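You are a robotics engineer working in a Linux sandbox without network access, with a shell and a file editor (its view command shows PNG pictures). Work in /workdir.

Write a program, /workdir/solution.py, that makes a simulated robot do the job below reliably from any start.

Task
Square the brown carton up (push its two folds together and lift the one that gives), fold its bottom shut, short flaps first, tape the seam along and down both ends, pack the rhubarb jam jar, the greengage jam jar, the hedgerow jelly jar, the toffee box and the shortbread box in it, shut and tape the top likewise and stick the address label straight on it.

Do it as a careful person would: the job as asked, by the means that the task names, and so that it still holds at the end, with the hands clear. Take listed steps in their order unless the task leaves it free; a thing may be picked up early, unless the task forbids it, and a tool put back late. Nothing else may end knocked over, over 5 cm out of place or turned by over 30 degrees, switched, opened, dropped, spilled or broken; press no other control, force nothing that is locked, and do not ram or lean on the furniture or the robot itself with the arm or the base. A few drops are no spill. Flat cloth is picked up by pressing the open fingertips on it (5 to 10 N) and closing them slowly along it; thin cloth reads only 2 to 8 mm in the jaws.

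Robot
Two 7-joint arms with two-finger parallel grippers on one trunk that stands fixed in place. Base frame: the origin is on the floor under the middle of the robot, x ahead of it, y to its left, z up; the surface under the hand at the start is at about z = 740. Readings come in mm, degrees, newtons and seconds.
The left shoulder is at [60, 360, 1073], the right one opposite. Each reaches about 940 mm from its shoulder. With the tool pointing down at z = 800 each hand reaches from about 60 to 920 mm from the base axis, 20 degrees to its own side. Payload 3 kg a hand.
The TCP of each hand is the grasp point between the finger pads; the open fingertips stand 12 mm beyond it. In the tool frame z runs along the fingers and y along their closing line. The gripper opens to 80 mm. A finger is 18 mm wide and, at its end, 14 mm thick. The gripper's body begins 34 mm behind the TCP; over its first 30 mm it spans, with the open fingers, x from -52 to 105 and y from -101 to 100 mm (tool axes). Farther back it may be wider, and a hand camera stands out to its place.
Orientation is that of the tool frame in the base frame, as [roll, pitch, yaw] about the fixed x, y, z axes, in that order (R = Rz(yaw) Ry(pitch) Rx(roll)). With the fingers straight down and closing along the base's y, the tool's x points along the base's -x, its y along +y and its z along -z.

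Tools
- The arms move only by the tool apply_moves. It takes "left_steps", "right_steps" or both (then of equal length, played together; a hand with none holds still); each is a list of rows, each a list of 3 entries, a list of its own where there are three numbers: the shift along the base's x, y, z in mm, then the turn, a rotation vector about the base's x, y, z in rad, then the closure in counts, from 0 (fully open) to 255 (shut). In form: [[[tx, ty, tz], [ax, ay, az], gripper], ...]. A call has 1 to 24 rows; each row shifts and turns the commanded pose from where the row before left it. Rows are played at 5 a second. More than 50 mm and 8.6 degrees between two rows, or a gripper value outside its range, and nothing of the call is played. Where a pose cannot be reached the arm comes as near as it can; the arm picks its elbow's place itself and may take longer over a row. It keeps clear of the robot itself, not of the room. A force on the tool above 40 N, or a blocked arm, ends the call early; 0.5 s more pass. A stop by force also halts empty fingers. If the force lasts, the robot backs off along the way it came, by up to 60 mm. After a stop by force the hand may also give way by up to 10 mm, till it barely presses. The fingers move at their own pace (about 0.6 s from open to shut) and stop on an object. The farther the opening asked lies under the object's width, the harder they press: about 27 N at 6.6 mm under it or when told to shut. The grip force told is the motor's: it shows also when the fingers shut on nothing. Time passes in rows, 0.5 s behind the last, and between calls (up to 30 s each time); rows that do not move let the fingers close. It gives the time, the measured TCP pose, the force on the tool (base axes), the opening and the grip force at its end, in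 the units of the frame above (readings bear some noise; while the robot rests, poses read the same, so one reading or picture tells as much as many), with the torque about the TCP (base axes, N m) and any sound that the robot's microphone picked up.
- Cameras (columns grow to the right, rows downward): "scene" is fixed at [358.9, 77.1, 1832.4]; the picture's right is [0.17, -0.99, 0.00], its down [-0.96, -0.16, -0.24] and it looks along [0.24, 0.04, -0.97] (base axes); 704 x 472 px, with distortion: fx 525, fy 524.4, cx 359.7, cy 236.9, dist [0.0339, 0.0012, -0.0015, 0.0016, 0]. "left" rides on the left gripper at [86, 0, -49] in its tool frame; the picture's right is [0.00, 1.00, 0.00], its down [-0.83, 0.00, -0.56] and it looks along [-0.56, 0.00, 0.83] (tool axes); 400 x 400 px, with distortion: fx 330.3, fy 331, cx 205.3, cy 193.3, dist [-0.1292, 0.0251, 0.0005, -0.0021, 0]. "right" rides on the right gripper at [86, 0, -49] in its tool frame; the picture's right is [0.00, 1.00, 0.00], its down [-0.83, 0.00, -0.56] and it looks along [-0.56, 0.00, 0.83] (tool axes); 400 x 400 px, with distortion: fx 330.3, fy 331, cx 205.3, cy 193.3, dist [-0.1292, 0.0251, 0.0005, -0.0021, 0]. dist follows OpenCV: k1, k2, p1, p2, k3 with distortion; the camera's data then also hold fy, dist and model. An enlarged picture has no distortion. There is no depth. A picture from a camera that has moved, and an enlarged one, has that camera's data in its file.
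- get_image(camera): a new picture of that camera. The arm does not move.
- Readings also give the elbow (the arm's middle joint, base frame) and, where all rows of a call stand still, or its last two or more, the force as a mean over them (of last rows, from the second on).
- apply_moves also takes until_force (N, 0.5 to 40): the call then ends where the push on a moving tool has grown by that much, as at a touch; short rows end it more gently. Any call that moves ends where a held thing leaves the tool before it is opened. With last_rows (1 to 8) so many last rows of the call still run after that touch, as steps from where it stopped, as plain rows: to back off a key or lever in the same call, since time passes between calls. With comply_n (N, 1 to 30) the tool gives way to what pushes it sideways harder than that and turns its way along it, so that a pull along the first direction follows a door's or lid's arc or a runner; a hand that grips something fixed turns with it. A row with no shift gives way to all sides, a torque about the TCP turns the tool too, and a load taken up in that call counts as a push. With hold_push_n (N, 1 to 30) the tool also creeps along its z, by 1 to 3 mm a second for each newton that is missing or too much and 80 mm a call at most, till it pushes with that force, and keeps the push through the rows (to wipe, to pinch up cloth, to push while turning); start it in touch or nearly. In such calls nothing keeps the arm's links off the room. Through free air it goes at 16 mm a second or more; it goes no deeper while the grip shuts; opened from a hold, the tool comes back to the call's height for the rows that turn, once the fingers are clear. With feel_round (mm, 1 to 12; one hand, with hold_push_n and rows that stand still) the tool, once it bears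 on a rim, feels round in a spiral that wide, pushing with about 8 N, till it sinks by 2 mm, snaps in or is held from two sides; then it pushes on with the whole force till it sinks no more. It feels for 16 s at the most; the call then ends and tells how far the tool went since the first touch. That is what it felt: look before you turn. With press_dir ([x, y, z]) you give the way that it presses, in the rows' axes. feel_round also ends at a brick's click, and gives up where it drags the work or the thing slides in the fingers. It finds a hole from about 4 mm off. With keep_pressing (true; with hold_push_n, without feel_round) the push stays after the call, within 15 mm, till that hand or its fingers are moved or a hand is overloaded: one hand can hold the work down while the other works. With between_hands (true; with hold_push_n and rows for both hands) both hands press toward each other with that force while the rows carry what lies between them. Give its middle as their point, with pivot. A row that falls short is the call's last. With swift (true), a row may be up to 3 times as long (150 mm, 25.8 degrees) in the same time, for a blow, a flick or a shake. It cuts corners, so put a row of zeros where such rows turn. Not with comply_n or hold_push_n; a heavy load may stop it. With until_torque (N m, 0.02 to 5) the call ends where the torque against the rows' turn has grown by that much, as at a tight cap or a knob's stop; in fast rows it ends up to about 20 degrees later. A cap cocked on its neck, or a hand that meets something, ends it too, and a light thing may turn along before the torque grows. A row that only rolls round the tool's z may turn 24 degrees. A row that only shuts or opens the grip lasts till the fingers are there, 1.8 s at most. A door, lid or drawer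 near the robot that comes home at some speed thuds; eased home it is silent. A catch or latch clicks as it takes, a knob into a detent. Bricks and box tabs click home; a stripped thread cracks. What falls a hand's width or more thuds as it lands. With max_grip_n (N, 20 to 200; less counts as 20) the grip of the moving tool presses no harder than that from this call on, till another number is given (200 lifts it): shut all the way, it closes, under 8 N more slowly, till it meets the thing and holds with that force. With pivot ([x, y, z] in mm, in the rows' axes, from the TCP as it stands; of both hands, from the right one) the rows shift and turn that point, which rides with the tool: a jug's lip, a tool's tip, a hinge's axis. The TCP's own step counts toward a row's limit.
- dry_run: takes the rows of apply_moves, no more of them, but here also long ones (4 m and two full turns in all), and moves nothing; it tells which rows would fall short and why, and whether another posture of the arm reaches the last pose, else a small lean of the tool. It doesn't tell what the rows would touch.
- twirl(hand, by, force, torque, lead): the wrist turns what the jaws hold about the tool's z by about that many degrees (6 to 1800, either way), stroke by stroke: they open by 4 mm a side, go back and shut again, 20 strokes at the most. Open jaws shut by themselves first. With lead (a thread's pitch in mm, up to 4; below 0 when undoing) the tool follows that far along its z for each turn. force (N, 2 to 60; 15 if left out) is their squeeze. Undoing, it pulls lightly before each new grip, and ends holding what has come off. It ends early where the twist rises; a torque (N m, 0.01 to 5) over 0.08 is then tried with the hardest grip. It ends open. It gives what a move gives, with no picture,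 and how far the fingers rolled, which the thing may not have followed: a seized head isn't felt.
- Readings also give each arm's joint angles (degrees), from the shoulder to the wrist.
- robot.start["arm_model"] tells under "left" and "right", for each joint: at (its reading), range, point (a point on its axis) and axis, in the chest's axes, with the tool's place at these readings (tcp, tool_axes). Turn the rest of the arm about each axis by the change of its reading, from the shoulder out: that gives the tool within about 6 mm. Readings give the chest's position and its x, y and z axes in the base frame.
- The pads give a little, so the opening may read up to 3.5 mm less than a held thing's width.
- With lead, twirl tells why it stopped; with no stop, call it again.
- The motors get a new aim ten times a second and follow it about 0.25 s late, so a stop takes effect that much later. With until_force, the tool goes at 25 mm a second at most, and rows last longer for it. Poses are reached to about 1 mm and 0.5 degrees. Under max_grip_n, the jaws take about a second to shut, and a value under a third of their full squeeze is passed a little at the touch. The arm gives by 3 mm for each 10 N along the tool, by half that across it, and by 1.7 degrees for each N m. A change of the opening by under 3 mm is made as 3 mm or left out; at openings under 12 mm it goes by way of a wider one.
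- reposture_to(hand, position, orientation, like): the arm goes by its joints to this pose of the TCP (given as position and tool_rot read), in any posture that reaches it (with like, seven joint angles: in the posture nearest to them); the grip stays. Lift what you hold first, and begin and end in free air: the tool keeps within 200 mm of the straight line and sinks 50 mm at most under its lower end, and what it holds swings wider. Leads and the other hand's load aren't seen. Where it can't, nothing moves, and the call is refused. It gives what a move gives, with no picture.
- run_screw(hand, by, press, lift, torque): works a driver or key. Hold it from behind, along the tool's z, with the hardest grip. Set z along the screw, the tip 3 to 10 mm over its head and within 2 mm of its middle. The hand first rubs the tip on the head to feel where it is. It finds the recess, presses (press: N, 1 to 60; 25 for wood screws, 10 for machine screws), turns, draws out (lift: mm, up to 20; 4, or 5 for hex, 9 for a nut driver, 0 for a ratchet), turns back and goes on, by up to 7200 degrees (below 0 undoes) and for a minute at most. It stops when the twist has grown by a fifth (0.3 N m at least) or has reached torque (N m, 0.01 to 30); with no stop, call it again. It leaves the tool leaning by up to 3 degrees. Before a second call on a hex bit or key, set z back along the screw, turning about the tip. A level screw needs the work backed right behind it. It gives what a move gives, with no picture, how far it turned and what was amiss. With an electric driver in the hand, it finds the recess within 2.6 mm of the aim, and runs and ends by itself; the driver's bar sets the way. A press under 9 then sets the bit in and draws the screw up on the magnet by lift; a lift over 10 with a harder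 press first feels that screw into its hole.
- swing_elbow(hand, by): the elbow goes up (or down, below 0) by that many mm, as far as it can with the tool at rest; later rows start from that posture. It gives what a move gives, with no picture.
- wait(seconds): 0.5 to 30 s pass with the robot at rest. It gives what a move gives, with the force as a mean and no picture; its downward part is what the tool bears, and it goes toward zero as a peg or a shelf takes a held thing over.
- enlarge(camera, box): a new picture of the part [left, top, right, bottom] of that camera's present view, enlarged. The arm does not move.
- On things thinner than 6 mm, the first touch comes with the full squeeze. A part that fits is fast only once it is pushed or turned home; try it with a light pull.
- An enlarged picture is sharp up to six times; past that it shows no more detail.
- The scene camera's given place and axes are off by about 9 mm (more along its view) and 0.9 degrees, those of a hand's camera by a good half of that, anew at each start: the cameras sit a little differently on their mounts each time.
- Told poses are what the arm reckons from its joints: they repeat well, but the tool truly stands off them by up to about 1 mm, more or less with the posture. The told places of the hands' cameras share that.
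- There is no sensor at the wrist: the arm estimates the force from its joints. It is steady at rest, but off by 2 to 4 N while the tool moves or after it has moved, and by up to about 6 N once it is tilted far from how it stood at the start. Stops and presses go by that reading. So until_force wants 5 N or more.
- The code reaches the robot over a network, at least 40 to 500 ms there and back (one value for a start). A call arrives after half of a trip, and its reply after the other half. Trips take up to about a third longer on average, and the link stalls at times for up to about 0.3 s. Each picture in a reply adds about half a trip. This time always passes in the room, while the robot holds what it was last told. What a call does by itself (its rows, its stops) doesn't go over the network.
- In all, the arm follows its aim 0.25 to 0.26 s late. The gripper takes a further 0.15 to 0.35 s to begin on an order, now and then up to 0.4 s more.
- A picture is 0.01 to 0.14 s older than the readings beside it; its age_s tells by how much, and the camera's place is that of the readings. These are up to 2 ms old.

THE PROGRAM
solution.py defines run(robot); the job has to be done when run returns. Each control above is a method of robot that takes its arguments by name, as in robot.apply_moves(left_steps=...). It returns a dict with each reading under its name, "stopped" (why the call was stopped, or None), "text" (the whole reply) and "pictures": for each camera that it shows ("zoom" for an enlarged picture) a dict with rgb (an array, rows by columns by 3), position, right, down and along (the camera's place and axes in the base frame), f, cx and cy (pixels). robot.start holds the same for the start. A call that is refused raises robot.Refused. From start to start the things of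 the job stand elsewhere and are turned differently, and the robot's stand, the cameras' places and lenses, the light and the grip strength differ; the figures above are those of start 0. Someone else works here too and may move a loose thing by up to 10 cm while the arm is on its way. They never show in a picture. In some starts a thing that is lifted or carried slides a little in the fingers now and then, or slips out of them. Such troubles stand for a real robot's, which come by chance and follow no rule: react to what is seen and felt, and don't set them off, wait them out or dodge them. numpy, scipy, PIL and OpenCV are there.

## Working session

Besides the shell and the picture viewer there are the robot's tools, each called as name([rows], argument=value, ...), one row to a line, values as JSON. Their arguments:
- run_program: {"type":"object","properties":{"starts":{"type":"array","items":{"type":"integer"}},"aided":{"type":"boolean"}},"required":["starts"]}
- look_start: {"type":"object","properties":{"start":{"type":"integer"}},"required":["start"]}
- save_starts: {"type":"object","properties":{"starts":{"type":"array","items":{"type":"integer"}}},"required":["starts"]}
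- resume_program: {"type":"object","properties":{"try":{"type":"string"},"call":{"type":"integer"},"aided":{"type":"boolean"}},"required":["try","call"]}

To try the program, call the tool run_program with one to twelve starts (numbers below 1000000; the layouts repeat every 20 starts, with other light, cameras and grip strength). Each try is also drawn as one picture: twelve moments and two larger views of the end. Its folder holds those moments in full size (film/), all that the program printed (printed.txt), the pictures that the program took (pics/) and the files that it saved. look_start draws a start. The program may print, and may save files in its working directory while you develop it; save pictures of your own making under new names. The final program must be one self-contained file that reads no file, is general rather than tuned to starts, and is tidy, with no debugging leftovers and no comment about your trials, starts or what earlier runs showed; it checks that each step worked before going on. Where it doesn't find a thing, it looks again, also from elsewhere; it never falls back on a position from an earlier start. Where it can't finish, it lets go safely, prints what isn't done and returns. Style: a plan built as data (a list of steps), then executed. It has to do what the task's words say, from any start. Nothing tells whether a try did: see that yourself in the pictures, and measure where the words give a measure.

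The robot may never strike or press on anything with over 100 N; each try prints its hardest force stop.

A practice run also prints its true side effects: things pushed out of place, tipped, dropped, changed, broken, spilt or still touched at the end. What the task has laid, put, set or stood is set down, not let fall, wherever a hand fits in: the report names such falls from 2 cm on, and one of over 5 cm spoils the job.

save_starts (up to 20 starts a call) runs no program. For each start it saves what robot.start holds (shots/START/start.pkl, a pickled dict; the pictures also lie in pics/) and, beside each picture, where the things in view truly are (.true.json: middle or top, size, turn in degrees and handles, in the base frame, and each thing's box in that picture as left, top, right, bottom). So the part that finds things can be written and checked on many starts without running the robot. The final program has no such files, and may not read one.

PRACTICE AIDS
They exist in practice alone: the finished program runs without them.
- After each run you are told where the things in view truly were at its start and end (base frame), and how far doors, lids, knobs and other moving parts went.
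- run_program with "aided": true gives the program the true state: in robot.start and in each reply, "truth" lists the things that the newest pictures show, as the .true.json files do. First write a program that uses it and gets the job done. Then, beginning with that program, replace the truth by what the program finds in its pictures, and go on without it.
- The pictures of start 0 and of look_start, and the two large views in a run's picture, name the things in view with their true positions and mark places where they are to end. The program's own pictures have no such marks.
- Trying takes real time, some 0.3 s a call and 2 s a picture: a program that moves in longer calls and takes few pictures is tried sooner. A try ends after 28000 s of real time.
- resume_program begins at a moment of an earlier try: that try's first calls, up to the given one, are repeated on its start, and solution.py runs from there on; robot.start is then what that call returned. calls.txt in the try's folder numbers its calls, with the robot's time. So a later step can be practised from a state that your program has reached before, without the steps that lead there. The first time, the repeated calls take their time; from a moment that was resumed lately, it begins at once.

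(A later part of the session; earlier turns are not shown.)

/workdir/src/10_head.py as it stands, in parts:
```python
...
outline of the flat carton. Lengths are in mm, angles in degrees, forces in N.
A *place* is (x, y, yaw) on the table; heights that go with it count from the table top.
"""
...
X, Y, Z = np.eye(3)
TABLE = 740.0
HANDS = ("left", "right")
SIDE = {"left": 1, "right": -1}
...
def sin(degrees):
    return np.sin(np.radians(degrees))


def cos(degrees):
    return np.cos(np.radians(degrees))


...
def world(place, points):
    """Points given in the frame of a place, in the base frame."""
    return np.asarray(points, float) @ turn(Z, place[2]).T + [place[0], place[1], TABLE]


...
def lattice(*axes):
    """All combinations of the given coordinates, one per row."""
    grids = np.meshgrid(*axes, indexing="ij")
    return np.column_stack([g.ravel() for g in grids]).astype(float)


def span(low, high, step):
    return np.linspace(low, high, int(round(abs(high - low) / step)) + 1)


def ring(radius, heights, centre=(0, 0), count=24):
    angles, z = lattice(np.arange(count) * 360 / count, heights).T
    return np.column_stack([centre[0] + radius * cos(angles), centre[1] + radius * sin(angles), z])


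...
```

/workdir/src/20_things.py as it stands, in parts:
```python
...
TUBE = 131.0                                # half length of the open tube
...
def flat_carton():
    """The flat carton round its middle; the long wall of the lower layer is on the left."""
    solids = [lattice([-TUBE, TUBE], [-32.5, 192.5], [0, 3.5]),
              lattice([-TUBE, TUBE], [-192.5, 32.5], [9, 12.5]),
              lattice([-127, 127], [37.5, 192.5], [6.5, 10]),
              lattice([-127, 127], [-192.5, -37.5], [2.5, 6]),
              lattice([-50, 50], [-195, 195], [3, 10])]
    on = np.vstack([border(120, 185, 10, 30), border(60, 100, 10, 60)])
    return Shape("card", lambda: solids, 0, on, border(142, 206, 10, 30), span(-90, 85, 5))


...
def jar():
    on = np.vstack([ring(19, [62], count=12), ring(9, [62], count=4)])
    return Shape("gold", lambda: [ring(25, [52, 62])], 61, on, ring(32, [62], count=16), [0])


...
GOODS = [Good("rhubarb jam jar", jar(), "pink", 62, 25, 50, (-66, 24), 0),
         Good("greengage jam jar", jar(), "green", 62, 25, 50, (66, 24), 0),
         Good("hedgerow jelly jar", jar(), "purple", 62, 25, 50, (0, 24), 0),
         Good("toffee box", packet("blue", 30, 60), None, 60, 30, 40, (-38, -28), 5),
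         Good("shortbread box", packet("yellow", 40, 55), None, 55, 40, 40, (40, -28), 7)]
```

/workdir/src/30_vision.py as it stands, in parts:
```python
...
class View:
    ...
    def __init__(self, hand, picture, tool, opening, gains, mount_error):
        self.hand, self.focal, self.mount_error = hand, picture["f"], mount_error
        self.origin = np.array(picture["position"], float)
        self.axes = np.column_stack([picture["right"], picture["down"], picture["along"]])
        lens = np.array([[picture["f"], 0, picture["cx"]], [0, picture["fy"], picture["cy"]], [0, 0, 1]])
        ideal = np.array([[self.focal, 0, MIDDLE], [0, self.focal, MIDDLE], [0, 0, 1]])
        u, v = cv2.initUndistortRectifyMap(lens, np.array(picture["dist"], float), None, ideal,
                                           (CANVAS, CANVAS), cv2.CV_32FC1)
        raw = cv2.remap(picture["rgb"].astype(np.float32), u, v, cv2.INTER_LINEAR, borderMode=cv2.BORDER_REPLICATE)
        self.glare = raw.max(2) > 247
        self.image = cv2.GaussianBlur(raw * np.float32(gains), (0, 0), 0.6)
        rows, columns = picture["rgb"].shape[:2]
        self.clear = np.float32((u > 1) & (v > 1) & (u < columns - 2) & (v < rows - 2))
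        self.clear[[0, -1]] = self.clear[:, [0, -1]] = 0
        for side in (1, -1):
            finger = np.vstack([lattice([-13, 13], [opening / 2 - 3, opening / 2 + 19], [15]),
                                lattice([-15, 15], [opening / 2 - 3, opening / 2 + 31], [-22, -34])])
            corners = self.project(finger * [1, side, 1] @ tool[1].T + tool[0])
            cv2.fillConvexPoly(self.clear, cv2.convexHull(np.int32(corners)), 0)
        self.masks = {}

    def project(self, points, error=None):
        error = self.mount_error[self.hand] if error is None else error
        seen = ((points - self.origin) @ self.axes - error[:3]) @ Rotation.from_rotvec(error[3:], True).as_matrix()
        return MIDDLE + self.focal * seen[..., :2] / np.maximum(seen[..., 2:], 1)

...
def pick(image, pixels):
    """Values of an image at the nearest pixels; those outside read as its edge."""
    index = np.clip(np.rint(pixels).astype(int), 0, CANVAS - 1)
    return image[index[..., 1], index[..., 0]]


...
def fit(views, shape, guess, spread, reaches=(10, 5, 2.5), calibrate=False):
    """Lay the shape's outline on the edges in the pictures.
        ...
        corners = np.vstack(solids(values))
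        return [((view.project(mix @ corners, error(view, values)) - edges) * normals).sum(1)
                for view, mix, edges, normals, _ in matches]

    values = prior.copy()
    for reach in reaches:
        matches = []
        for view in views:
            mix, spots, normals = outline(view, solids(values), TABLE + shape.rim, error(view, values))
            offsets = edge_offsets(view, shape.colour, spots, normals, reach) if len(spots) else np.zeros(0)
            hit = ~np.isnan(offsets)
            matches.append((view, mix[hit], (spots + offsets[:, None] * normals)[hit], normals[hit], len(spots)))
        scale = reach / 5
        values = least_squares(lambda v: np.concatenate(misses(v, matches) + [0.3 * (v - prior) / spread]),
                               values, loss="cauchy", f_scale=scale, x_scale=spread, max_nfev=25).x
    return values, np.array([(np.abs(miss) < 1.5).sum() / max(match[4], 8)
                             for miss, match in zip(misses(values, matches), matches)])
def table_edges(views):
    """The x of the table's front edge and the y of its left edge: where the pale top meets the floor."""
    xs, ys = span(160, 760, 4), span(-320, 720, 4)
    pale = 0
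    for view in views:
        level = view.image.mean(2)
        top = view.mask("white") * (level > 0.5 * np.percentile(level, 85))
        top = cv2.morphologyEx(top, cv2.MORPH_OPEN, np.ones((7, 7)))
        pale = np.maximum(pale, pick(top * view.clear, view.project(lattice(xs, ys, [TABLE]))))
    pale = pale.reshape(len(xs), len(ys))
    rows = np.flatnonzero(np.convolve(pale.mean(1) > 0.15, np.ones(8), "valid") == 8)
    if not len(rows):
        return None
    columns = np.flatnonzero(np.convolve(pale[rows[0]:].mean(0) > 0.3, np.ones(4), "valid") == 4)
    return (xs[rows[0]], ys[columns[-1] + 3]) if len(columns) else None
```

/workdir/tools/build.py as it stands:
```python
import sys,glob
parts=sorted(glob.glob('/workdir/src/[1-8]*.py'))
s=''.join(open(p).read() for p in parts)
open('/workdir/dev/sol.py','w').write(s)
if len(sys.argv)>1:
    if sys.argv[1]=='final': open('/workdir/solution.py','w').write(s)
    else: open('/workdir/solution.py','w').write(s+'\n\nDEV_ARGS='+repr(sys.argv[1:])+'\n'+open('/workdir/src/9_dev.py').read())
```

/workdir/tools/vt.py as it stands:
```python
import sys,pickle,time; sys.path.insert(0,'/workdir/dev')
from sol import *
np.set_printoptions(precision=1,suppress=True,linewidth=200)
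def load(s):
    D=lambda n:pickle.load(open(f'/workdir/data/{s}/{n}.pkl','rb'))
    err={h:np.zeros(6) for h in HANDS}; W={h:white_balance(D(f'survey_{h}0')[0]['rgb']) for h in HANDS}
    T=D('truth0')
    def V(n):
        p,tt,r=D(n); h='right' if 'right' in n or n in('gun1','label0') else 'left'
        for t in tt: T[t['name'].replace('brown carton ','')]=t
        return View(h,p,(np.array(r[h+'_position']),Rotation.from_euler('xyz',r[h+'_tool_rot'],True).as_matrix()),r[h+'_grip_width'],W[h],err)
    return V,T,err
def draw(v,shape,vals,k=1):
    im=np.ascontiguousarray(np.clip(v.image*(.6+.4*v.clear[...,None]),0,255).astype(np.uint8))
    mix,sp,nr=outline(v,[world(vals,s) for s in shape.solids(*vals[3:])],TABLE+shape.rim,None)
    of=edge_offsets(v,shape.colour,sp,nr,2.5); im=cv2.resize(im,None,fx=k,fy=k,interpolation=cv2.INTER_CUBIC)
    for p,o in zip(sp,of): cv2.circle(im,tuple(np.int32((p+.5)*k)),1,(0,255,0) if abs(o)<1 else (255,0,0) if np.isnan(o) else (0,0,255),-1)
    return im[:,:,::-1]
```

```bash
cd /workdir; cat /tmp/t1.py; cat /tmp/t2.py; cat solution.py; cat tools/layouts.py; python3 tools/layouts.py; ls runs | tail -30
```

```text
import sys; sys.path.insert(0,'/workdir/tools')
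from vt import *
E={}
for s in range(20):
    t0=time.time(); V,T,err=load(s); S=[V(f'survey_{h}{i}') for i in(0,1) for h in HANDS]; C=[V(f'cal_{h}{i}') for h in HANDS for i in range(3)]
    tb=table_edges(S); sh=flat_carton()
    pl,sc=search(S,sh,lattice(span(300,800,12),span(-300,400,12)))
    v,q=fit(C+S,sh,pl,[30,30,10],reaches=(16,10,5,2.5,2.5),calibrate=True)
    t=T['brown carton']; tp=world([*t['centre'][:2],t['yaw']+90],[0,-80,0])
    E[s]=v[3:]
    print(s,np.array(tb),'sc%.2f'%sc,'coarse',pl-[*tp[:2],t['yaw']+90],'fit',v[:3]-[*tp[:2],t['yaw']+90],v[3:],(q*10).round().astype(int),'%.1fs'%(time.time()-t0))
pickle.dump(E,open('/workdir/data/err.pkl','wb'))
import sys; sys.path.insert(0,'/workdir/tools')
from vt import *
import collections
E=pickle.load(open('/workdir/data/err.pkl','rb')); R=collections.defaultdict(list)
for s in range(20):
    t0=time.time(); V,T,err=load(s); err['left'][:],err['right'][:]=E[s][:6],E[s][6:]
    S=[V(f'survey_{h}{i}') for i in(0,1) for h in HANDS]; tb=table_edges(S); out=f'{s} {tb[0]:.0f},{tb[1]:.0f}'
    spots=lattice(span(tb[0]+10,tb[0]+560,7),span(tb[1]-980,tb[1]-10,7)); left=spots[spots[:,1]>tb[1]-700]
    found=[]
    for g in GOODS[::-1]:
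        pl,sc=search(S,g.shape,left); left=left[np.linalg.norm(left-pl[:2],axis=1)>48]
        n=g.name if 'box' in g.name else min((x.name for x in GOODS[:3]),key=lambda n:np.linalg.norm(T[n]['centre'][:2]-pl[:2]))
        t=T[n]; e=np.linalg.norm(t['centre'][:2]-pl[:2]); v=V('good_'+n[:4])
        p2,sc2=search([v],g.shape,around(pl,120,4)) ; 
        p2,sc2=search([v],g.shape,around(pl,24,3)) ; 
        f,q=fit([v],g.shape,p2,[10,10,10 if 'box' in n else .01]); d=f-[*t['centre'][:2],t['yaw']]; d[2]=wrap(d[2],180) if 'box' in n else 0
        d[:2]=(np.r_[d[:2],0]@turn(Z,wrap(t['yaw'],180)))[:2]
        R[n[:4] if 'box' in n else 'jar'].append([*d,q[0],sc,sc2,e])
        if 'jar' in n:
            body=world(pl,ring(25,[15,25,35,45],count=12)); fr=[share(S,c,body)[0] for c in('pink','green','purple')]
            if GOODS[int(np.argmax(fr))].name!=n or max(fr)<.05: out+=f' {n[:4]}?{np.round(fr,2).tolist()}'
        if e>12 or np.abs(d[:2]).max()>2.6 or q[0]<.5: out+=f' {n[:4]} e{e:.0f} {d} q{q[0]:.2f}'
    pl,sc=search(S,tape_gun(),spots[spots[:,1]<tb[1]-500][::3])
    if s!=15:
        v=V('gun1'); t=T['red tape gun']; f,q=fit([v],tape_gun(),pl,[15,15,6],reaches=(16,10,5,2.5)); R['gun'].append([*(f-[*t['centre'][:2],t['yaw']]),q[0],sc,0,np.linalg.norm(t['centre'][:2]-pl[:2])])
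        pl,sc=search(S,label_feeder(),spots[spots[:,1]<tb[1]-700][::2])
        v=V('label0'); t=T['address label']; p2,sc2=search([v],label_feeder(),around(pl,20,2),pl[2]+span(-8,8,2)); f,q=fit([v],address_label(75),p2,[15,15,6],reaches=(5,2.5)); R['label'].append([*(f-[*t['centre'][:2],t['yaw']+90]),q[0],sc,sc2,np.linalg.norm(t['centre'][:2]-pl[:2])])
    pl,sc=search(S,leaflet(),lattice(span(tb[0]+330,tb[0]+620,8),span(tb[1]-750,tb[1]-200,8))); t=T.get('carton leaflet')
    out+=f' leaf {pl} {sc:.2f} '+(str(pl-[*world([*t['centre'][:2],t['yaw']+90],[-96,0,0])[:2],t['yaw']+90]) if t else '')
    print(out,'%.1fs'%(time.time()-t0))
np.set_printoptions(precision=2)
for k,v in R.items():
    v=np.array(v); print(k,'mean',v.mean(0),'\n   sd',v.std(0)[:3],'min',v.min(0),'max',v.max(0))
import sys; sys.path.insert(0,'/workdir/dev')
from lib import *
def run(robot):
    b=Bot(robot); b.g['left']=b.g['right']=0
    T=tdict(robot.start['truth'])
    def pic(h,n):
        b.pic(h,n); T.update(tdict(b.truth))
    for i,(deg,x,z) in enumerate([(13,360,1400),(30,440,1330)]):
        a=np.radians(deg); S={h:look_pose([x,s*250,z],[np.sin(a),0,-np.cos(a)],0,[1,0,0]) for h,s in(('left',1),('right',-1))}
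        b.go(left=S['left'],right=S['right'],step=45)
        for h in S: pic(h,f'survey_{h}{i}')
    pickle.dump(T,open('truth0.pkl','wb'))
    c=np.array(T['brown carton']['centre']); Q=Rz(T['brown carton']['yaw']+90); m=c+Q@[0,-80,0]; m[2]=745
    b.rep('right',[450,-450,1150],DOWN,[0,0,0,130,0,50,0])
    for h,s in(('left',1),('right',-1)):
        b.rep(h,[450,s*300,1100],DOWN,[0,0,0,130,0,50,0])
        for i,(psi,ht,tl) in enumerate([(0,380,15),(-90*s,380,12),(70*s,380,25)]):
            R=Rz(psi)@rot(Y,tl)@DOWN; al=R@CAMA; p=m+al*(ht/al[2])-R@CAMP
            if i==2: b.mv(h,R=Rz(0)@DOWN)
            b.mv(h,p,R); pic(h,f'cal_{h}{i}')
        b.mv(h,[480,s*300,1100],DOWN)
        if s>0:
            for n in GOODS:
                if n in T:
                    p=np.r_[T[n]['centre'][:2],900]; d=p[:2]-[60,360]; r=np.linalg.norm(d); tl=np.interp(r,[260,360,700,800],[22,0,0,-15])
                    b.mv(h,p,rot([-d[1],d[0],0],tl)@Rz(wrap(T[n]['yaw']))@DOWN); pic(h,'good_'+n[:4])
            b.mv(h,[450,450,1150],DOWN)
    g=T['red tape gun']; p=np.array(g['centre'])+Rz(g['yaw'])@GRASP
    b.mv('right',p+[0,0,150],Rz(g['yaw'])@DOWN); pic('right','gun1')
    c=np.array(T['address label']['centre'])
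    b.mv('right',c+[-40,0,200],Rz(90)@DOWN); 
    b.go(right=look_pose(c,[0,.2,-1],240,[0,1,0])); pic('right','label0')
    pickle.dump(T,open('truth1.pkl','wb'))
    r=b.call('dry_run',left_steps=[[[-200,-100,-250],[0,0,0],0],[[700,0,0],[0,0,0],0]]); pickle.dump(r,open('dry.pkl','wb'))
    b.go(left=([300,500,1200],rot(Y,-40)@DOWN),right=([300,-500,1200],rot(Y,-40)@DOWN)); b.pic('left')
import json,glob,pickle,numpy as np
for s in range(20):
    T={}
    for k in (s,s+20):
        for f in glob.glob(f'/workdir/shots/{k}/pics/*.true.json'):
            for t in json.load(open(f))['things']: T[t['name']]=t
    st=pickle.load(open(f'/workdir/shots/{s}/start.pkl','rb'))
    f=lambda n:(f"{T[n]['centre'][0]:.0f},{T[n]['centre'][1]:.0f},{T[n]['yaw']:.0f}" if n in T else '-').ljust(14)
    g=np.array([t['centre'] for n,t in T.items() if ' jar' in n or ' box' in n])
    print(str(s).rjust(2),'C',f('brown carton'),'G',f('red tape gun'),'L',f('address label'),'F',f('carton leaflet'),len(g),g[:,:2].min(0),g[:,:2].max(0),np.round(st['left_position']).astype(int),np.round(st['right_position']).astype(int),T['brown carton']['foot_top_z'][0])
 0 C 576,115,-75    G 688,-203,-2    L 735,-370,-90   F -              5 [596. 306.] [837. 473.] [ 475  384 1072] [ 649  -40 1020] 740.0
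 1 C 640,162,-89    G 544,-186,17    L 569,-377,-90   F 882,63,-93     5 [315.  37.] [735. 459.] [ 458  338 1101] [ 605  -42 1086] 740.0
 2 C 595,-5,-90     G 619,-373,5     L 685,-520,-90   F -              5 [456.  90.] [800. 288.] [ 444  269 1046] [ 551 -133 1091] 740.0
 3 C 604,57,-76     G 615,-311,-1    L 685,-470,-90   F -              5 [454. 211.] [739. 379.] [ 589  374 1007] [ 496 -160 1092] 740.0
 4 C 516,91,-96     G 572,-269,3     L 635,-420,-90   F 881,-103,-81   5 [466. 274.] [782. 396.] [ 493  342 1056] [ 628  -29 1057] 740.0
 5 C 508,84,-92     G 526,-324,-2    L 536,-475,-92   F 876,-23,-89    5 [487. 108.] [709. 356.] [ 463  286 1065] [ 482  -55 1034] 740.0
 6 C 545,95,-90     G 569,-273,5     L 635,-420,-90   F -              5 [404. 130.] [760. 392.] [ 410  334 1040] [ 506 -128 1018] 740.0
 7 C 535,92,-82     G 575,-251,0     L 581,-423,-91   F 870,25,-83     5 [339. 284.] [710. 434.] [ 401  344 1044] [ 666  -42 1099] 740.0
 8 C 481,81,-71     G 566,-307,6     L 554,-471,-90   F 879,43,-96     5 [456. -53.] [723. 411.] [ 451  253 1078] [ 479  -75 1033] 740.0
 9 C 412,74,-88     G 593,-257,-13   L 558,-474,-89   F 883,21,-91     5 [395.  75.] [663. 378.] [ 471  307 1083] [ 598 -141 1092] 740.0
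10 C 615,-17,-99    G 601,-366,1     L 663,-525,-87   F -              5 [505. 194.] [778. 341.] [ 521  305 1093] [ 587 -162  991] 740.0
11 C 595,145,-90    G 619,-223,5     L 685,-370,-90   F -              5 [455. 318.] [699. 491.] [ 400  364 1010] [ 528  -18 1004] 740.0
12 C 488,75,-81     G 544,-312,0     L 591,-477,-90   F 856,-19,-91    5 [388. 177.] [685. 388.] [ 408  333 1052] [ 483  -46 1031] 740.0
13 C 391,18,-90     G 537,-342,1     L 519,-527,-91   F 835,37,-87     5 [357.  96.] [664. 315.] [ 574  323 1069] [ 672 -114 1032] 740.0
14 C 540,58,-88     G 503,-299,8     L 586,-472,-92   F -              5 [391. 252.] [593. 402.] [405 328 996] [ 503 -124  996] 740.0
15 C 501,198,-82    G 582,-200,2     L 635,-370,-90   F 913,50,-90     5 [399. 249.] [768. 449.] [ 454  431 1002] [ 647   37 1026] 740.0
16 C 528,175,-72    G 698,-216,-4    L 699,-378,-90   F -              5 [504. 128.] [784. 500.] [480 500 997] [ 628  -20 1072] 740.0
17 C 595,236,-109   G 578,-157,5     L 546,-329,-90   F 867,10,-92     5 [372. 261.] [684. 496.] [ 454  516 1040] [ 554   10 1070] 740.0
18 C 597,102,-89    G 599,-269,6     L 616,-424,-91   F 896,43,-94     5 [453. 267.] [719. 449.] [ 440  352 1032] [ 480  -70 1045] 740.0
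19 C 389,151,-79    G 512,-208,-6    L 636,-374,-92   F 827,187,-92    5 [396. 106.] [612. 444.] [ 483  430 1029] [ 666    1 1038] 740.0
039_start3
040_start3
041_start3
042_start3
043_start3
044_start3
045_start3
046_start0
047_start0
048_start0
048_start1
048_start2
048_start3
048_start4
048_start5
048_start6
048_start7
048_start8
048_start9
049_start1
049_start10
049_start11
049_start12
049_start13
049_start14
049_start15
049_start16
049_start17
049_start18
049_start19
```

View /workdir/start0/pics/000_scene.png

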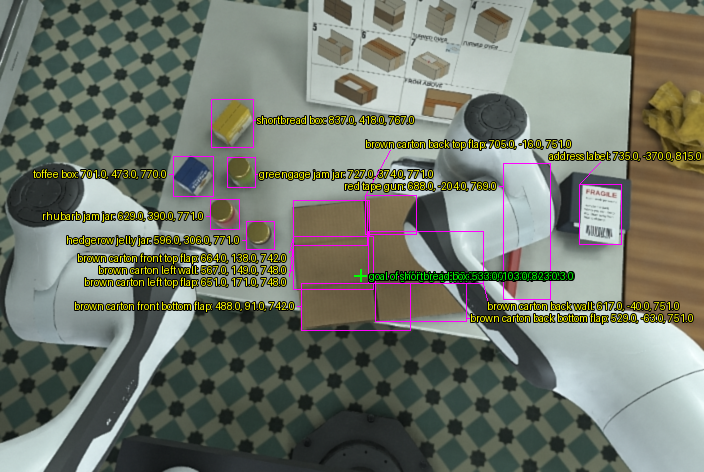

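```bash
cd /workdir; for r in 015 016 025 027; do echo "#### $r"; cut -c1-170 runs/${r}_start3/printed.txt | grep -v "^    [lr] " | head -24; done
```

```text
#### 015
[4]  (597,125,742 y-91 t0) Bb0 Bt0 Bw178 Fb0 Ft0 Lb0 Lt0 Lw2 | 2,-1,-0 | -0,0,-0
[6]  (597,124,742 y-91 t0) Bb0 Bt0 Bw178 Fb0 Ft0 Lb0 Lt0 Lw3 | 2,28,2 | -6,-32,12
[7]  (597,126,742 y-91 t0) Bb0 Bt0 Bw161 Fb0 Ft0 Lb0 Lt0 Lw19 | 2,11,0 | -1,-14,1
[8]  (597,127,746 y-91 t2) Bb0 Bt0 Bw92 Fb0 Ft0 Lb0 Lt0 Lw88 | 2,1,-1 | -2,-3,6
[9]  (597,127,746 y-91 t2) Bb0 Bt0 Bw91 Fb0 Ft0 Lb0 Lt0 Lw89 | 3,3,-2 | -3,-5,17
[10]  (597,130,742 y-91 t0) Bb0 Bt0 Bw93 Fb0 Ft0 Lb0 Lt0 Lw87 | 1,-1,-0 | -2,-2,12
[11]  (597,130,742 y-91 t0) Bb0 Bt0 Bw91 Fb0 Ft0 Lb0 Lt0 Lw89 | 1,-1,-1 | -1,0,13
[12] 100 (597,130,742 y-91 t0) Bb0 Bt0 Bw80 Fb0 Ft0 Lb0 Lt0 Lw100 | 1,-1,-0 | 0,1,10
[13] 110 (597,130,742 y-91 t0) Bb0 Bt0 Bw70 Fb0 Ft0 Lb0 Lt0 Lw110 | 1,-1,-0 | 2,3,11
[14] 120 (595,122,742 y-91 t0) Bb0 Bt0 Bw57 Fb0 Ft0 Lb0 Lt0 Lw123 | 1,-1,-0 | -0,2,5
[15] 130 (595,122,742 y-91 t0) Bb0 Bt0 Bw47 Fb0 Ft0 Lb0 Lt0 Lw133 | 1,-1,-0 | -1,2,3
[16] 120 (595,118,742 y-91 t0) Bb0 Bt0 Bw57 Fb0 Ft0 Lb0 Lt0 Lw123 | 1,-1,-0 | -0,0,2
[17] 110 (595,118,742 y-91 t0) Bb0 Bt0 Bw67 Fb0 Ft0 Lb0 Lt0 Lw113 | 2,-1,-0 | -1,2,7
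[18] 100 (595,118,742 y-91 t0) Bb0 Bt0 Bw77 Fb0 Ft0 Lb0 Lt0 Lw103 | 2,-1,-0 | -1,2,5
[19] 90 (595,118,742 y-91 t0) Bb0 Bt0 Bw87 Fb0 Ft0 Lb0 Lt0 Lw93 | 2,-1,-0 | -3,0,8
[20] 80 (595,118,742 y-91 t0) Bb0 Bt0 Bw97 Fb0 Ft0 Lb0 Lt0 Lw83 | 2,-1,-0 | -4,-0,12
[21]  (595,118,742 y-91 t0) Bb0 Bt0 Bw108 Fb0 Ft0 Lb0 Lt0 Lw72 | 2,-1,-0 | -0,-0,0
[22]  (595,118,742 y-91 t0) Bb0 Bt0 Bw108 Fb0 Ft0 Lb0 Lt0 Lw72 | 2,-1,-0 | -0,-0,0
#### 016
[1]  (597,130,742 y-91 t0) Bb0 Bt0 Bw90 Fb0 Ft0 Lb0 Lt0 Lw90 | 1,-1,-1 | -1,0,13
[2] 130 (597,121,742 y-91 t0) Bb0 Bt0 Bw45 Fb0 Ft0 Lb0 Lt0 Lw135 | 1,-1,-0 | -0,1,1
[3]  (597,121,742 y-91 t0) Bb0 Bt0 Bw45 Fb0 Ft0 Lb-0 Lt-0 Lw135 | 1,-1,-0 | -1,1,1
[4] 80 (597,113,742 y-91 t0) Bb0 Bt0 Bw94 Fb0 Ft0 Lb-0 Lt-0 Lw86 | 1,-1,-0 | -5,0,15
[5] free (597,113,742 y-91 t0) Bb0 Bt0 Bw95 Fb0 Ft0 Lb-0 Lt-0 Lw85 | 1,-1,-0 | -0,-0,-1
[6] free10 (597,113,742 y-91 t0) Bb0 Bt0 Bw95 Fb0 Ft0 Lb-0 Lt-0 Lw85 | 1,-1,-0 | -0,0,-1
STOP stopped in row 22 (right hand): the force on the tool passed its limit at 4
[9] 145 (601,139,742 y-91 t0) Bb0 Bt0 Bw45 Fb0 Ft0 Lb-0 Lt-0 Lw135 | 0,-2,0 | -2,-2,5
[10] 87 (597,118,742 y-91 t0) Bb0 Bt0 Bw92 Fb0 Ft0 Lb-0 Lt-0 Lw88 | 0,-2,0 | -2,0,4
[11] free (597,118,742 y-91 t0) Bb0 Bt0 Bw92 Fb0 Ft0 Lb-0 Lt-0 Lw88 | 1,-2,0 | -0,1,1
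[12] free10 (597,118,742 y-91 t0) Bb0 Bt0 Bw92 Fb0 Ft0 Lb-0 Lt-0 Lw88 | 1,-2,0 | -0,1,1
STOP stopped in row 21 (right hand): the force on the tool passed its limit at 5
[15] 155 (602,139,742 y-91 t0) Bb0 Bt0 Bw45 Fb0 Ft0 Lb-0 Lt-0 Lw135 | 0,-1,-0 | -1,-0,4
STOP stopped in row 4 (right hand): the force on the tool passed its limit at 54
[16] 87 (603,144,742 y-91 t0) Bb0 Bt0 Bw45 Fb0 Ft0 Lb-0 Lt-0 Lw135 | 1,-1,0 | -1,-2,7
[17] free (603,144,742 y-91 t0) Bb0 Bt0 Bw51 Fb0 Ft0 Lb-0 Lt-0 Lw129 | 1,-1,0 | -1,0,1
[18] free10 (603,144,742 y-91 t0) Bb0 Bt0 Bw51 Fb0 Ft0 Lb-0 Lt-0 Lw129 | 1,-1,0 | -1,-0,1
#### 025
[1]  (597,113,742 y-91 t0) Bb0 Bt0 Bw95 Fb0 Ft0 Lw85 Rb0 Rt0 Rw85 | -0,-1,-0 | -0,0,-1
[6]  t=144.1 stop=None
[7] 120 (597,114,742 y-91 t0) Bb0 Bt0 Bw93 Lb-0 Lt-0 Lw87 Rb0 Rt0 Rw87 | 3,-3,1 | -2,2,0
[8] 114 (598,114,742 y-91 t0) Bb0 Bt0 Bw93 Lb-0 Lt-0 Lw87 Rb0 Rt0 Rw87 | 2,4,1 | -4,-5,3
[9]  (597,115,755 y-91 t0) Bb0 Bt0 Bw93 Lb-0 Lt-0 Lw87 Rb0 Rt0 Rw87 | 2,4,-0 | -3,-4,-1
[10]  (540,114,848 y-91 t45) Bt0 Bw93 Lb-0 Lt-0 Lw87 Rb0 Rt0 Rw87 | 2,3,0 | -3,-4,-0
[11]  (516,110,883 y-91 t89) Bt0 Bw91 Lb-0 Lt-0 Lw89 Rb0 Rt0 Rw89 | 2,3,4 | -3,-3,0
[12]  (516,109,871 y-91 t90) Bt0 Bw90 Lb-0 Lt-0 Lw90 Rb0 Rt0 Rw90 | 3,2,8 | -2,-4,1
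[12]  t=154.9 stop=None
[13]  (516,109,871 y-91 t90) Bt-0 Bw90 Lb-0 Lt-0 Lw90 Rb0 Rt0 Rw90 | 4,-5,1 | -1,3,1
[14]  (516,109,871 y-91 t90) Bb0 Bw90 Fb0 Lb-0 Lt-0 Lw90 Rb0 Rw90 | 0,-0,-0 | -0,-0,0
[14]  t=160.4 stop=None
left bottom flap [599.0, 225.0, 959.0] [599.0, 225.0, 918.0]
right bottom flap [596.0, -9.0, 959.0] [596.0, -9.0, 918.0]
left wall [599.0, 225.0, 871.0] [679.0, 222.0, 871.0]
right wall [596.0, -9.0, 871.0] [516.0, -6.0, 871.0]
back bottom flap [679.0, 107.0, 963.0] [679.0, 107.0, 922.0]
front bottom flap [516.0, 109.0, 963.0] [516.0, 109.0, 922.0]
back wall [679.0, 107.0, 871.0] [676.0, -8.0, 871.0]
left top flap [599.0, 225.0, 784.0] [599.0, 225.0, 825.0]
#### 027
[3]  (516,111,871 y-91 t90) Bt0 Bw90 Fb0 Ft1 Lb86 Lt-0 Lw90 Rb86 Rt0 Rw90 | 0,0,-1 | -1,0,-1
[4]  (543,191,872 y-180 t90) Bt-1 Bw90 Fb0 Ft1 Lb85 Lt-0 Lw90 Rb86 Rt0 Rw90 | 1,0,-2 | -0,-1,0
[6]  (543,190,871 y-180 t90) Bt-0 Bw91 Fb0 Ft1 Lb85 Lt-0 Lw89 Rb86 Rt0 Rw89 | 2,-0,-2 | -1,1,0
[7]  (543,190,871 y-180 t90) Bt-0 Bw91 Fb0 Ft1 Lb85 Lt-0 Lw89 Rb86 Rt0 Rw89 | 1,-2,1 | -2,-1,-1
[8] 30 (543,191,871 y-180 t90) Bt-0 Bw91 Fb27 Ft1 Lb85 Lt-0 Lw89 Rb86 Rt0 Rw89 | 1,6,2 | -2,-6,2
[9] 60 (543,191,871 y-180 t90) Bt-0 Bw90 Fb56 Ft1 Lb88 Lt-0 Lw90 Rb88 Rt0 Rw90 | 3,4,5 | 0,-5,4
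[10] 88 (543,191,871 y-180 t90) Bt-0 Bw90 Fb81 Ft1 Lb89 Lt-0 Lw90 Rb89 Rt0 Rw90 | 0,2,8 | -1,-4,6
[11]  (543,191,871 y-180 t90) Bt-0 Bw90 Fb82 Ft1 Lb89 Lt-0 Lw90 Rb89 Rt0 Rw90 | 1,2,7 | -2,-4,5
[12] back (543,191,871 y-180 t90) Bt-0 Bw90 Fb48 Ft1 Lb87 Lt-0 Lw90 Rb87 Rt0 Rw90 | 0,-3,1 | -2,-1,0
[13]  (543,191,871 y-180 t90) Bt-0 Bw90 Fb48 Ft1 Lb87 Lt-0 Lw90 Rb87 Rt0 Rw90 | 0,-0,1 | 1,1,-0
[14] 40 (543,191,871 y180 t90) Bt0 Bw90 Fb63 Ft0 Lb88 Lt-0 Lw90 Rb88 Rt0 Rw90 | 1,-1,6 | 1,0,-1
[15] 20 (543,191,871 y180 t90) Bt0 Bw90 Fb79 Ft0 Lb89 Lt-0 Lw90 Rb89 Rt0 Rw90 | -1,-2,10 | 1,0,-0
[16] 14 (543,191,871 y180 t90) Bt0 Bw90 Fb85 Ft0 Lb89 Lt-0 Lw90 Rb89 Rt0 Rw90 | 1,-1,11 | 1,0,-0
[17] 11 (543,191,871 y180 t90) Bt0 Bw90 Fb88 Ft0 Lb90 Lt-0 Lw90 Rb90 Rt0 Rw90 | 2,-1,11 | 0,0,-0
[19]  t=332.8 stop=None
```

```bash
cd /workdir; for r in 041; do echo "#### $r"; cut -c1-190 runs/${r}_start3/printed.txt | head -44; done; cat runs/030_start3/solution.py | head -30; python3 -c "
import pickle
r=pickle.load(open('/workdir/data/0/dry.pkl','rb')); print({k:(str(v)[:400]) for k,v in r.items() if k!='truth'})"; grep -h -i "left the tool" runs/*/printed.txt | head -3 | cut -c1-400
```

```text
#### 041
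[1] right off (547,187,792 y2 t90) b90 f90 l90 r90 | -4,3,20 | 0,-1,0
c [549.9 105.3 845. ] 2.0
[5] grip gun in tool 36,16,-1 yaw-1 t0 547,187,792 | L -3,3,20 | R -1,1,0 M [-0.11, -0.06, 0.04] w 21.8 [] 
[7] at gun in tool 35,18,-1 yaw177 t90 547,187,792 | L -2,3,19 | R -2,2,-5 M [0.24, 0.0, -0.29] w 21.8 [] 
[146.5  -0.1 -59.4]
[8] wall gun in tool 35,18,-1 yaw179 t90 547,187,792 | L -2,2,19 | R 0,2,-2 M [0.14, -0.82, -0.5] w 21.8 [] 
    roller [128.6  -1.9 -58.3]
[9] up gun in tool 35,18,-0 yaw-179 t90 547,187,792 | L -2,2,19 | R 1,2,-6 M [0.28, -0.69, -0.36] w 21.8 [] 
    roller [128.4  -2.   -8. ]
[10] corner gun in tool 35,18,-1 yaw19 t90 547,187,792 | L -2,2,19 | R -4,2,-4 M [0.23, -0.02, -0.51] w 21.8 [] 
    roller [114.3  -0.4  15. ]
[11] press gun in tool 35,18,-1 yaw8 t90 547,187,792 | L -2,2,19 | R -0,1,-0 M [0.21, -0.43, -0.33] w 21.8 [] 
    roller [118.   -0.4   8.4]
[12] top gun in tool 35,19,-1 yaw28 t90 547,187,792 | L -1,2,18 | R -2,1,7 M [0.06, 0.12, -0.38] w 21.8 [] 
    roller [42.4  0.2 11. ]
[15] left side (547,187,792 y2 t90) b90 f90 l90 r90 | 1,-3,19 | -3,1,5
[15]  t=804.9 stop=None
    l [548.  178.3 858.7] [-179.9   50.2   92.1] F [ 1.4 -2.8 19.4] w 79.6 0.2 q [ -34   26   44  134   63   36 -137]
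    r [ 624.8  108.3 1032.6] [  83.4  -89.7 -171. ] F [-3.2  0.8  5.3] w 21.8 43.8 q [  2  36  30 100  96  60  42]
[16] top gun in tool 35,19,-2 yaw3 t90 547,187,792 | L 1,-3,19 | R -3,2,2 M [0.29, -0.21, -0.42] w 21.8 [] 
    roller [-31.8  -0.9  10.5]
[18] top gun in tool 36,20,-2 yaw2 t90 547,187,792 | L 1,-3,19 | R -2,2,-2 M [0.27, -0.3, -0.29] w 21.8 [] 
    roller [-107.4   -1.7    8.6]
[19] corner gun in tool 36,19,-2 yaw2 t90 547,187,792 | L 1,-3,18 | R -3,2,-4 M [0.16, 0.14, -0.29] w 21.8 [] 
    roller [-132.9   -2.8   -5.6]
[20] wall gun in tool 37,19,-2 yaw2 t90 547,187,792 | L 1,-3,18 | R -11,2,-4 M [0.12, 0.67, -0.41] w 21.8 [] 
    roller [-132.7   -0.9  -12.8]
[21] down gun in tool 37,18,-1 yaw2 t90 547,187,792 | L 1,-3,18 | R -12,1,-3 M [0.09, 0.82, -0.48] w 21.8 [] 
    roller [-132.5   -1.6  -59.1]
[21]  t=825.0 stop=None
    l [547.9 178.4 858.7] [-179.9   50.2   92.1] F [ 1.1 -3.  18.3] w 79.6 0.0 q [ -34   26   44  134   63   36 -137]
    r [261.5  93.  875. ] [  90.2  -18.8 -177.7] F [-12.5   1.   -2.8] w 21.8 43.7 q [ 11  28  36 150 131  73 -76]
[22] cut gun in tool 36,18,-1 yaw2 t90 549,187,792 | L 1,-3,18 | R -8,2,-4 M [0.12, 0.7, -0.3] w 22.1 [] 
['heard: rip, snap']
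[24] away gun in tool 35,18,-2 yaw2 t90 549,187,792 | L 1,-3,18 | R -3,0,-4 M [0.18, 0.16, -0.39] w 22.1 [] 
[27]  gun in tool 37,17,-1 yaw-1 t1 549,187,792 | L 2,-4,1 | R -1,-2,-5 M [-0.02, 0.05, 0.06] w 21.8 [] 
[28]  gun in tool 36,16,-1 yaw-1 t0 549,187,792 | L 2,-4,1 | R -0,-0,-2 M [0.01, 0.26, 0.01] w 21.8 [] 
[30]   549,187,792 | L 2,-4,0 | R -2,-2,0 M [0.29, -0.16, 0.02] w 80.1 [] 
import sys; sys.path.insert(0,'/workdir/dev')
from lib import *
def run(robot):
    b=Bot(robot); b.g['left']=G(50); b.p['left']=np.array([630,109,930.]); b.R['left']=DOWN
    c=np.array([542.5,109,923.75]); F=6
    P=lambda *a,**k: roll_pose(c,*a,**k)
    b.go(right=[P(-114,0,90,65,F),P(-115,0,115,68,4),P(-117,-2,140,70,1),P(-118.5,-4,160,72,0,gap=1),P(-118.5,-6,180,75,0,gap=1.5)],step=4,hold=2); gtr(b,'corner')
    b.go(right=[P(-118.5,-10,180,75,0,gap=1),P(-118.5,-12,180,75,F)],step=4,hold=2); gtr(b,'corner')
    b.go(right=[P(-118.5,-58,180,72,F)],step=6,hold=2); gtr(b,'down'); b.show()
    b.pic('scene','s0',[340,160,540,340])
    for phi in (62,54,48,42):
        b.go(right=[P(-118.5,-58,180,phi,F)],step=6,turn=2,hold=2); gtr(b,phi); print(b.last['text'][:0],[l for l in b.last['text'].split('\n') if 'sound' in l or 'hear' in l])
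    b.pic('scene','s1',[340,160,540,340])
    b.go(right=[P(-118.5,-58,180,phi,0,gap=35)],step=6,hold=2); gtr(b,'away')
    b.pic('scene','s2',[340,160,540,340])
    b.go(right=[P(-118.5,-20,180,60,0,gap=60),P(-118.5,100,180,60,0,gap=60)],step=10,hold=2); gtr(b,'away')
    b.pic('scene','s3',[340,160,540,340])
STOP stopped in row 13 (left hand): the held thing left the tool; the commanded 
STOP stopped in row 7 (right hand): the held thing left the tool; the commanded 
[37]  t=892.7 stop=stopped in row 7 (right hand): the held thing left the tool; the commanded pose is now the measured oneTraceback (most recent call last):
  File "<string>", line 3, in <module>
    r=pickle.load(open('/workdir/data/0/dry.pkl','rb')); print({k:(str(v)[:400]) for k,v in r.items() if k!='truth'})
                  ~~~~^^^^^^^^^^^^^^^^^^^^^^^^^^^^^^^^
FileNotFoundError: [Errno 2] No such file or directory: '/workdir/data/0/dry.pkl'
```

```bash
cd /workdir; ls runs/*/dry.pkl | head -2; python3 -c "
import pickle,glob
r=pickle.load(open(glob.glob('runs/*/dry.pkl')[0],'rb')); print({k:(str(v)[:700]) for k,v in r.items() if k!='truth'})"; cat runs/029_start3/solution.py | sed -n 3,30p; cat runs/028_start3/solution.py | sed -n 3,20p; cat runs/041_start3/calls.txt | tail -5 | cut -c1-200; cat /tmp/t3.py | head -30
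```

```text
runs/049_start1/dry.pkl
runs/049_start10/dry.pkl
{'stopped': 'None', 'text': 'left hand would fall short: row 1, 2 (row 1: joint 4 at its end (1 is at the shoulder); short by 82.0 mm and 0.0 degrees; no clear posture reaches the last pose from here)', 'left hand would fall short': 'row 1, 2 (row 1: joint 4 at its end (1 is at the shoulder); short by 82.0 mm and 0.0 degrees; no clear posture reaches the last pose from here)', 'pictures': '{}'}
def run(robot):
    b=Bot(robot); b.g['left']=G(50); b.p['left']=np.array([455,109,930.]); b.R['left']=DOWN
    c=np.array([542.5,109,923.75]); F=6
    P=lambda *a,**k: roll_pose(c,*a,**k)
    b.go(right=[P(118.5,-58,0,-5,0,gap=10)],step=10,turn=3)
    b.go(right=[P(118.5,-58,0,-5,F)],step=4,hold=2); gtr(b,'wall')
    b.go(right=[P(118.5,-5,0,-5,F)],step=6,hold=2); gtr(b,'up')
    b.go(right=[P(118.5,-4,20,-5,F),P(117,-1,45,-3,F),P(116,0,65,0,F),P(116,0,90,0,F)],step=4,hold=2); gtr(b,'corner')
    b.go(right=[P(50,0,90,0,10)],step=6,hold=2); gtr(b,'top'); tr(b)
    b.go(left=[([455,109,950],),([455,109,1010],),([420,330,1050],)],step=10); tr(b,'left off')
    b.pic('scene','s0',[280,120,480,300])
    b.go(right=[P(-30,0,90,20,10)],step=8,hold=2); gtr(b,'top'); tr(b)
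    b.go(right=[P(-105,0,90,62,F)],step=8,turn=3,hold=2); gtr(b,'top'); tr(b)
    b.pic('scene','s1',[280,120,480,300])
    b.go(left=[([620,250,1050],Rz(-180)@DOWN if 0 else DOWN),([630,109,1000],),([630,109,945],)]); b.mv('left',[630,109,930],step=4,hold=2); tr(b,'left on')
    b.go(right=[P(-116,0,90,65,F),P(-116,0,115,65,F),P(-117,-1,135,65,F),P(-118.5,-4,160,68,F),P(-118.5,-5,180,70,F)],step=4,hold=2); gtr(b,'corner')
    b.go(right=[P(-118.5,-58,180,70,F)],step=6,hold=2); gtr(b,'down'); b.show()
    b.pic('scene','s2',[340,160,540,340])
    for phi in (60,52,45,38):
        b.go(right=[P(-118.5,-58,180,phi,F)],step=6,turn=2,hold=2); gtr(b,phi)
    b.go(right=[P(-118.5,-58,180,phi,0,gap=35)],step=6,hold=2); gtr(b,'away')
    b.pic('scene','s3',[340,160,540,340])
def run(robot):
    b=Bot(robot); b.g['left']=G(50); b.mv('left',[455,109,930],DOWN,step=3,hold=2); tr(b)
    c=np.array([615,-311,769.]); Rg=Rz(-1); p=c+Rg@GRASP
    b.go(right=[([p[0],p[1],830],Rg@RG,0),(p,)]); b.grip('right',255); gtr(b,'grip')
    b.go(right=[(p+[0,0,100],),([600,-280,1020],gunR(90)@RG),([720,-120,1100],gunR(20)@RG),gun_pose([700,109,960],gunR(-20)),gun_pose([690,109,866],gunR(-20))],step=30,turn=6,hold=2); gtr(b,'at'); b.show()
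    for x in (676,672,668,664):
        b.go(right=gun_pose([x,109,866],gunR(-20)),step=4,hold=3); gtr(b,x)
    for z in (880,900,920):
        b.go(right=gun_pose([x,109,z],gunR(-20)),step=5,hold=2); gtr(b,z)
    b.go(right=[gun_pose([661+3*np.cos(a),109,923.75+8*np.sin(a)],gunR(-20)) for a in np.radians([0,30,60,90])],step=3,hold=2); gtr(b,'corner')
    for x in (645,620,590):
        b.go(right=gun_pose([x,109,931],gunR(-15)),step=5,hold=2); gtr(b,x)
    tr(b); b.pic('scene','s0',[280,120,480,300]); b.pic('left','l0')
    b.go(right=gun_pose([x,109,965],gunR(-15)),step=5,hold=2); gtr(b,'up')
    b.pic('scene','s1',[280,120,480,300]); b.pic('left','l1'); tr(b)
255 847.3 s apply_moves
256 848.9 s apply_moves
257 850.6 s apply_moves
258 854.5 s apply_moves
259 854.6 s get_image
import sys; sys.path.insert(0,'/workdir/tools')
from vt import *
import collections
# residual of each model edge of the flat carton, in mm, over all layouts
E=pickle.load(open('/workdir/data/err.pkl','rb')); R=collections.defaultdict(list)
for s in range(20):
    V,T,err=load(s); err['left'][:],err['right'][:]=E[s][:6],E[s][6:]; sh=flat_carton()
    t=T['brown carton']; tp=np.r_[world([*t['centre'][:2],t['yaw']+90],[0,-80,0])[:2],t['yaw']+90]
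    C=[V(f'cal_{h}{i}') for h in HANDS for i in range(3)]; S=[V(f'survey_{h}{i}') for i in(0,1) for h in HANDS]
    f,q=fit(C,sh,tp,[10,10,3])
    for k,vs in(('c',C),('s',S)):
      for v in vs:
        so=[world(f,x) for x in sh.solids()]; mix,sp,nr=outline(v,so,0,None); of=edge_offsets(v,'card',sp,nr,3); P=mix@np.vstack(sh.solids())
        for p,o in zip(P,of):
            if not np.isnan(o): R[(('x%d'%p[0],'y+' if p[1]>35 else 'y-' if p[1]<-35 else 'y0') if abs(p[0])>126.9 else ('y%.0f'%p[1],'x+' if p[0]>51 else 'x-' if p[0]<-51 else 'x0'))+(round(p[2]),k)].append(o)
for k,v in sorted(R.items()):
    if len(v)>150: print(k,len(v),'%.2f %.2f'%(np.median(v),np.std(v)),end=' | ')
ims=[]
for s,n in((2,'good_rhub'),(10,'good_hedg'),(7,'good_rhub')):
    V,T,err=load(s); err['left'][:],err['right'][:]=E[s][:6],E[s][6:]; v=V(n); t=[t for k,t in T.items() if k.startswith(n[5:])][0]
    p=[*t['centre'][:2],0]; c=np.int32(v.project(world(p,[0,0,50]))*3); ims.append(draw(v,jar(),p,3)[c[1]-220:c[1]+200,c[0]-200:c[0]+200])
cv2.imwrite('/workdir/view/b.png',np.hstack(ims))
```

```bash
cd /workdir; python3 - <<'E'
import re
p='src/10_head.py'; s=open(p).read()
s=s.replace("A *place* is (x, y, yaw) on the table; heights that go with it count from the table top.","Heights count from the table top, and a *place* is (x, y, yaw) on the table.")
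s=s.replace("TABLE = 740.0\n","TABLE = 740.0 * Z                           # the table top over the floor\n")
s=s.replace("[place[0], place[1], TABLE]","[place[0], place[1], 0]")
open(p,'w').write(s)
p='src/30_vision.py'; s=open(p).read()
s=s.replace('np.array(picture["position"], float)','picture["position"] - TABLE').replace("TABLE + shape.rim","shape.rim").replace("lattice(xs, ys, [TABLE])","lattice(xs, ys, [0])")
open(p,'w').write(s)
p='tools/vt.py'; s=open(p).read()
s=s.replace("np.array(r[h+'_position'])","r[h+'_position']-TABLE").replace("TABLE+shape.rim","shape.rim")
open(p,'w').write(s)
p='src/20_things.py'; s=open(p).read()
s=s.replace("""lattice([-TUBE, TUBE], [-32.5, 192.5], [0, 3.5]),
              lattice([-TUBE, TUBE], [-192.5, 32.5], [9, 12.5]),
              lattice([-127, 127], [37.5, 192.5], [6.5, 10]),
              lattice([-127, 127], [-192.5, -37.5], [2.5, 6]),""","""lattice([-TUBE, TUBE], [-31.5, 191.5], [0, 3.5]),
              lattice([-TUBE, TUBE], [-191, 31.5], [9, 12.5]),
              lattice([-127.5, 127.5], [38.5, 191.5], [6.5, 10]),
              lattice([-127.5, 127.5], [-191, -38.5], [2.5, 6]),""")
open(p,'w').write(s)
E
python3 tools/build.py; cat > /tmp/t4.py <<'E'
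import sys; sys.path.insert(0,'/workdir/tools')
from vt import *
E=pickle.load(open('/workdir/data/err.pkl','rb')); R=[]; C={}
for s in range(20):
    V,T,err=load(s); err['left'][:],err['right'][:]=E[s][:6],E[s][6:]
    S=[V(f'survey_{h}{i}') for i in(0,1) for h in HANDS]
    for g in GOODS[:3]:
        v=V('good_'+g.name[:4]); t=T[g.name]; sh=jar()._replace(solids=lambda r:[ring(r,[52,62])])
        f,q=fit([v],sh,[*t['centre'][:2],0,22.5],[10,10,.01,3],reaches=(6,4,2.5)); R.append([*(f[:2]-t['centre'][:2]),f[3],q[0]])
        d=v.origin[:2]-f[:2]; a=np.degrees(np.arctan2(d[1],d[0]))+span(-40,40,10)
        for z in (10,20,30,38,42,46,49):
            px=pick(np.log(v.image+4),v.project(np.c_[f[0]+25*cos(a),f[1]+25*sin(a),z+0*a])); C.setdefault((g.name[:4],z),[]).append(np.median(px[:,:2]-px[:,1:],0))
R=np.array(R); np.set_printoptions(precision=2); print(R.mean(0),R.std(0),R.min(0),R.max(0))
for k,v in C.items(): print(k,np.mean(v,0),np.min(v,0),np.max(v,0))
E
python3 /tmp/t1.py | cut -c1-200 | sed -n 1,20p | awk '{print}' | cut -d']' -f3- | cut -c1-150 | head -8; python3 /tmp/t4.py
```

```text
 fit [-0.5  0.6 -0.1] [  5.2  -3.2  -4.5   0.2   0.1   0.3  -0.1   2.5 -10.1   0.2   0.    0. ] [10 10 10 10 10  9  9 10  9  9] 1.6s
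 fit [ 2.1 -0.5  0.4] [ 0.5 -0.8 -5.2  0.1  0.1  0.6 -5.7  8.5  2.1  0.3  0.   0.7] [ 9 10  9  9  9  9  9  9  8  8] 1.4s
 fit [ 1.3 -0.8 -0.2] [ 5.1 -0.4 14.3 -0.3 -0.5  0.1 -4.1  0.6  1.7  0.3  0.3  0.2] [10 10 10 10 10  9 10 10  9  9] 1.5s
 fit [ 0.3 -1.  -0.1] [ 0.4 -2.3  5.3  0.1 -0.2  0.8  0.7 -1.5  6.2 -0.2 -0.2  0. ] [ 9 10  8 10 10  9  9  9 10 10] 1.6s
 fit [-0.  -1.7 -0.2] [ 8.4 -3.2  1.7 -0.3 -0.4 -0.6 -1.5 -4.   1.5  0.1 -0.   0.3] [10 10 10 10 10  9  9  9  9 10] 1.8s
 fit [ 0.  -1.8  0.3] [-2.3  0.1  1.1 -0.3  0.1 -0.1 -1.4 -2.7 11.2 -0.1  0.2 -0.2] [10 10  9 10 10  9  9  9  8  9] 1.7s
 fit [ 1.1 -0.5  0. ] [ 2.2  1.9  5.8  0.7 -0.3  0.5  2.8 -3.5 16.3 -0.4 -0.4  0. ] [ 8 10  8 10 10  9  9  9  8 10] 1.8s
 fit [-0.   1.3  0.2] [-1.3 -6.8 11.5 -0.3  0.1 -0.5  2.4  1.6 12.4 -0.   0.1  0. ] [ 9  9 10 10 10 10  8 10  9 10] 1.7s
[-0.18  0.75 22.71  0.95] [1.29 1.15 0.15 0.12] [-3.76 -1.81 22.51  0.39] [ 2.98  3.28 23.15  1.  ]
('rhub', 10) [0.09 0.  ] [ 0.05 -0.03] [0.15 0.03]
('rhub', 20) [ 0.16 -0.  ] [ 0.09 -0.04] [0.24 0.02]
('rhub', 30) [ 0.22 -0.01] [ 0.12 -0.04] [0.33 0.02]
('rhub', 38) [ 0.27 -0.02] [ 0.16 -0.06] [0.43 0.02]
('rhub', 42) [ 0.3  -0.03] [ 0.19 -0.08] [0.54 0.01]
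('rhub', 46) [ 0.36 -0.04] [ 0.2 -0.1] [0.6  0.01]
('rhub', 49) [ 0.48 -0.06] [ 0.29 -0.15] [0.71 0.01]
('gree', 10) [-0.02  0.09] [-0.04  0.04] [0.   0.19]
('gree', 20) [-0.03  0.14] [-0.08  0.07] [-0.01  0.26]
('gree', 30) [-0.04  0.19] [-0.08  0.11] [-0.02  0.35]
('gree', 38) [-0.04  0.23] [-0.08  0.12] [-0.02  0.4 ]
('gree', 42) [-0.04  0.26] [-0.08  0.13] [-0.02  0.45]
('gree', 46) [-0.05  0.3 ] [-0.09  0.16] [-0.03  0.51]
('gree', 49) [-0.07  0.45] [-0.1   0.25] [-0.05  0.65]
('hedg', 10) [0.01 0.  ] [-0.01 -0.02] [0.03 0.03]
('hedg', 20) [0.02 0.  ] [ 0.   -0.03] [0.04 0.03]
('hedg', 30) [ 0.03 -0.  ] [ 0.01 -0.04] [0.05 0.03]
('hedg', 38) [ 0.04 -0.01] [ 0.02 -0.06] [0.07 0.01]
('hedg', 42) [ 0.05 -0.02] [ 0.02 -0.06] [0.09 0.01]
('hedg', 46) [ 0.06 -0.03] [ 0.02 -0.08] [0.12 0.  ]
('hedg', 49) [ 0.1  -0.05] [ 0.04 -0.15] [0.25 0.  ]
```

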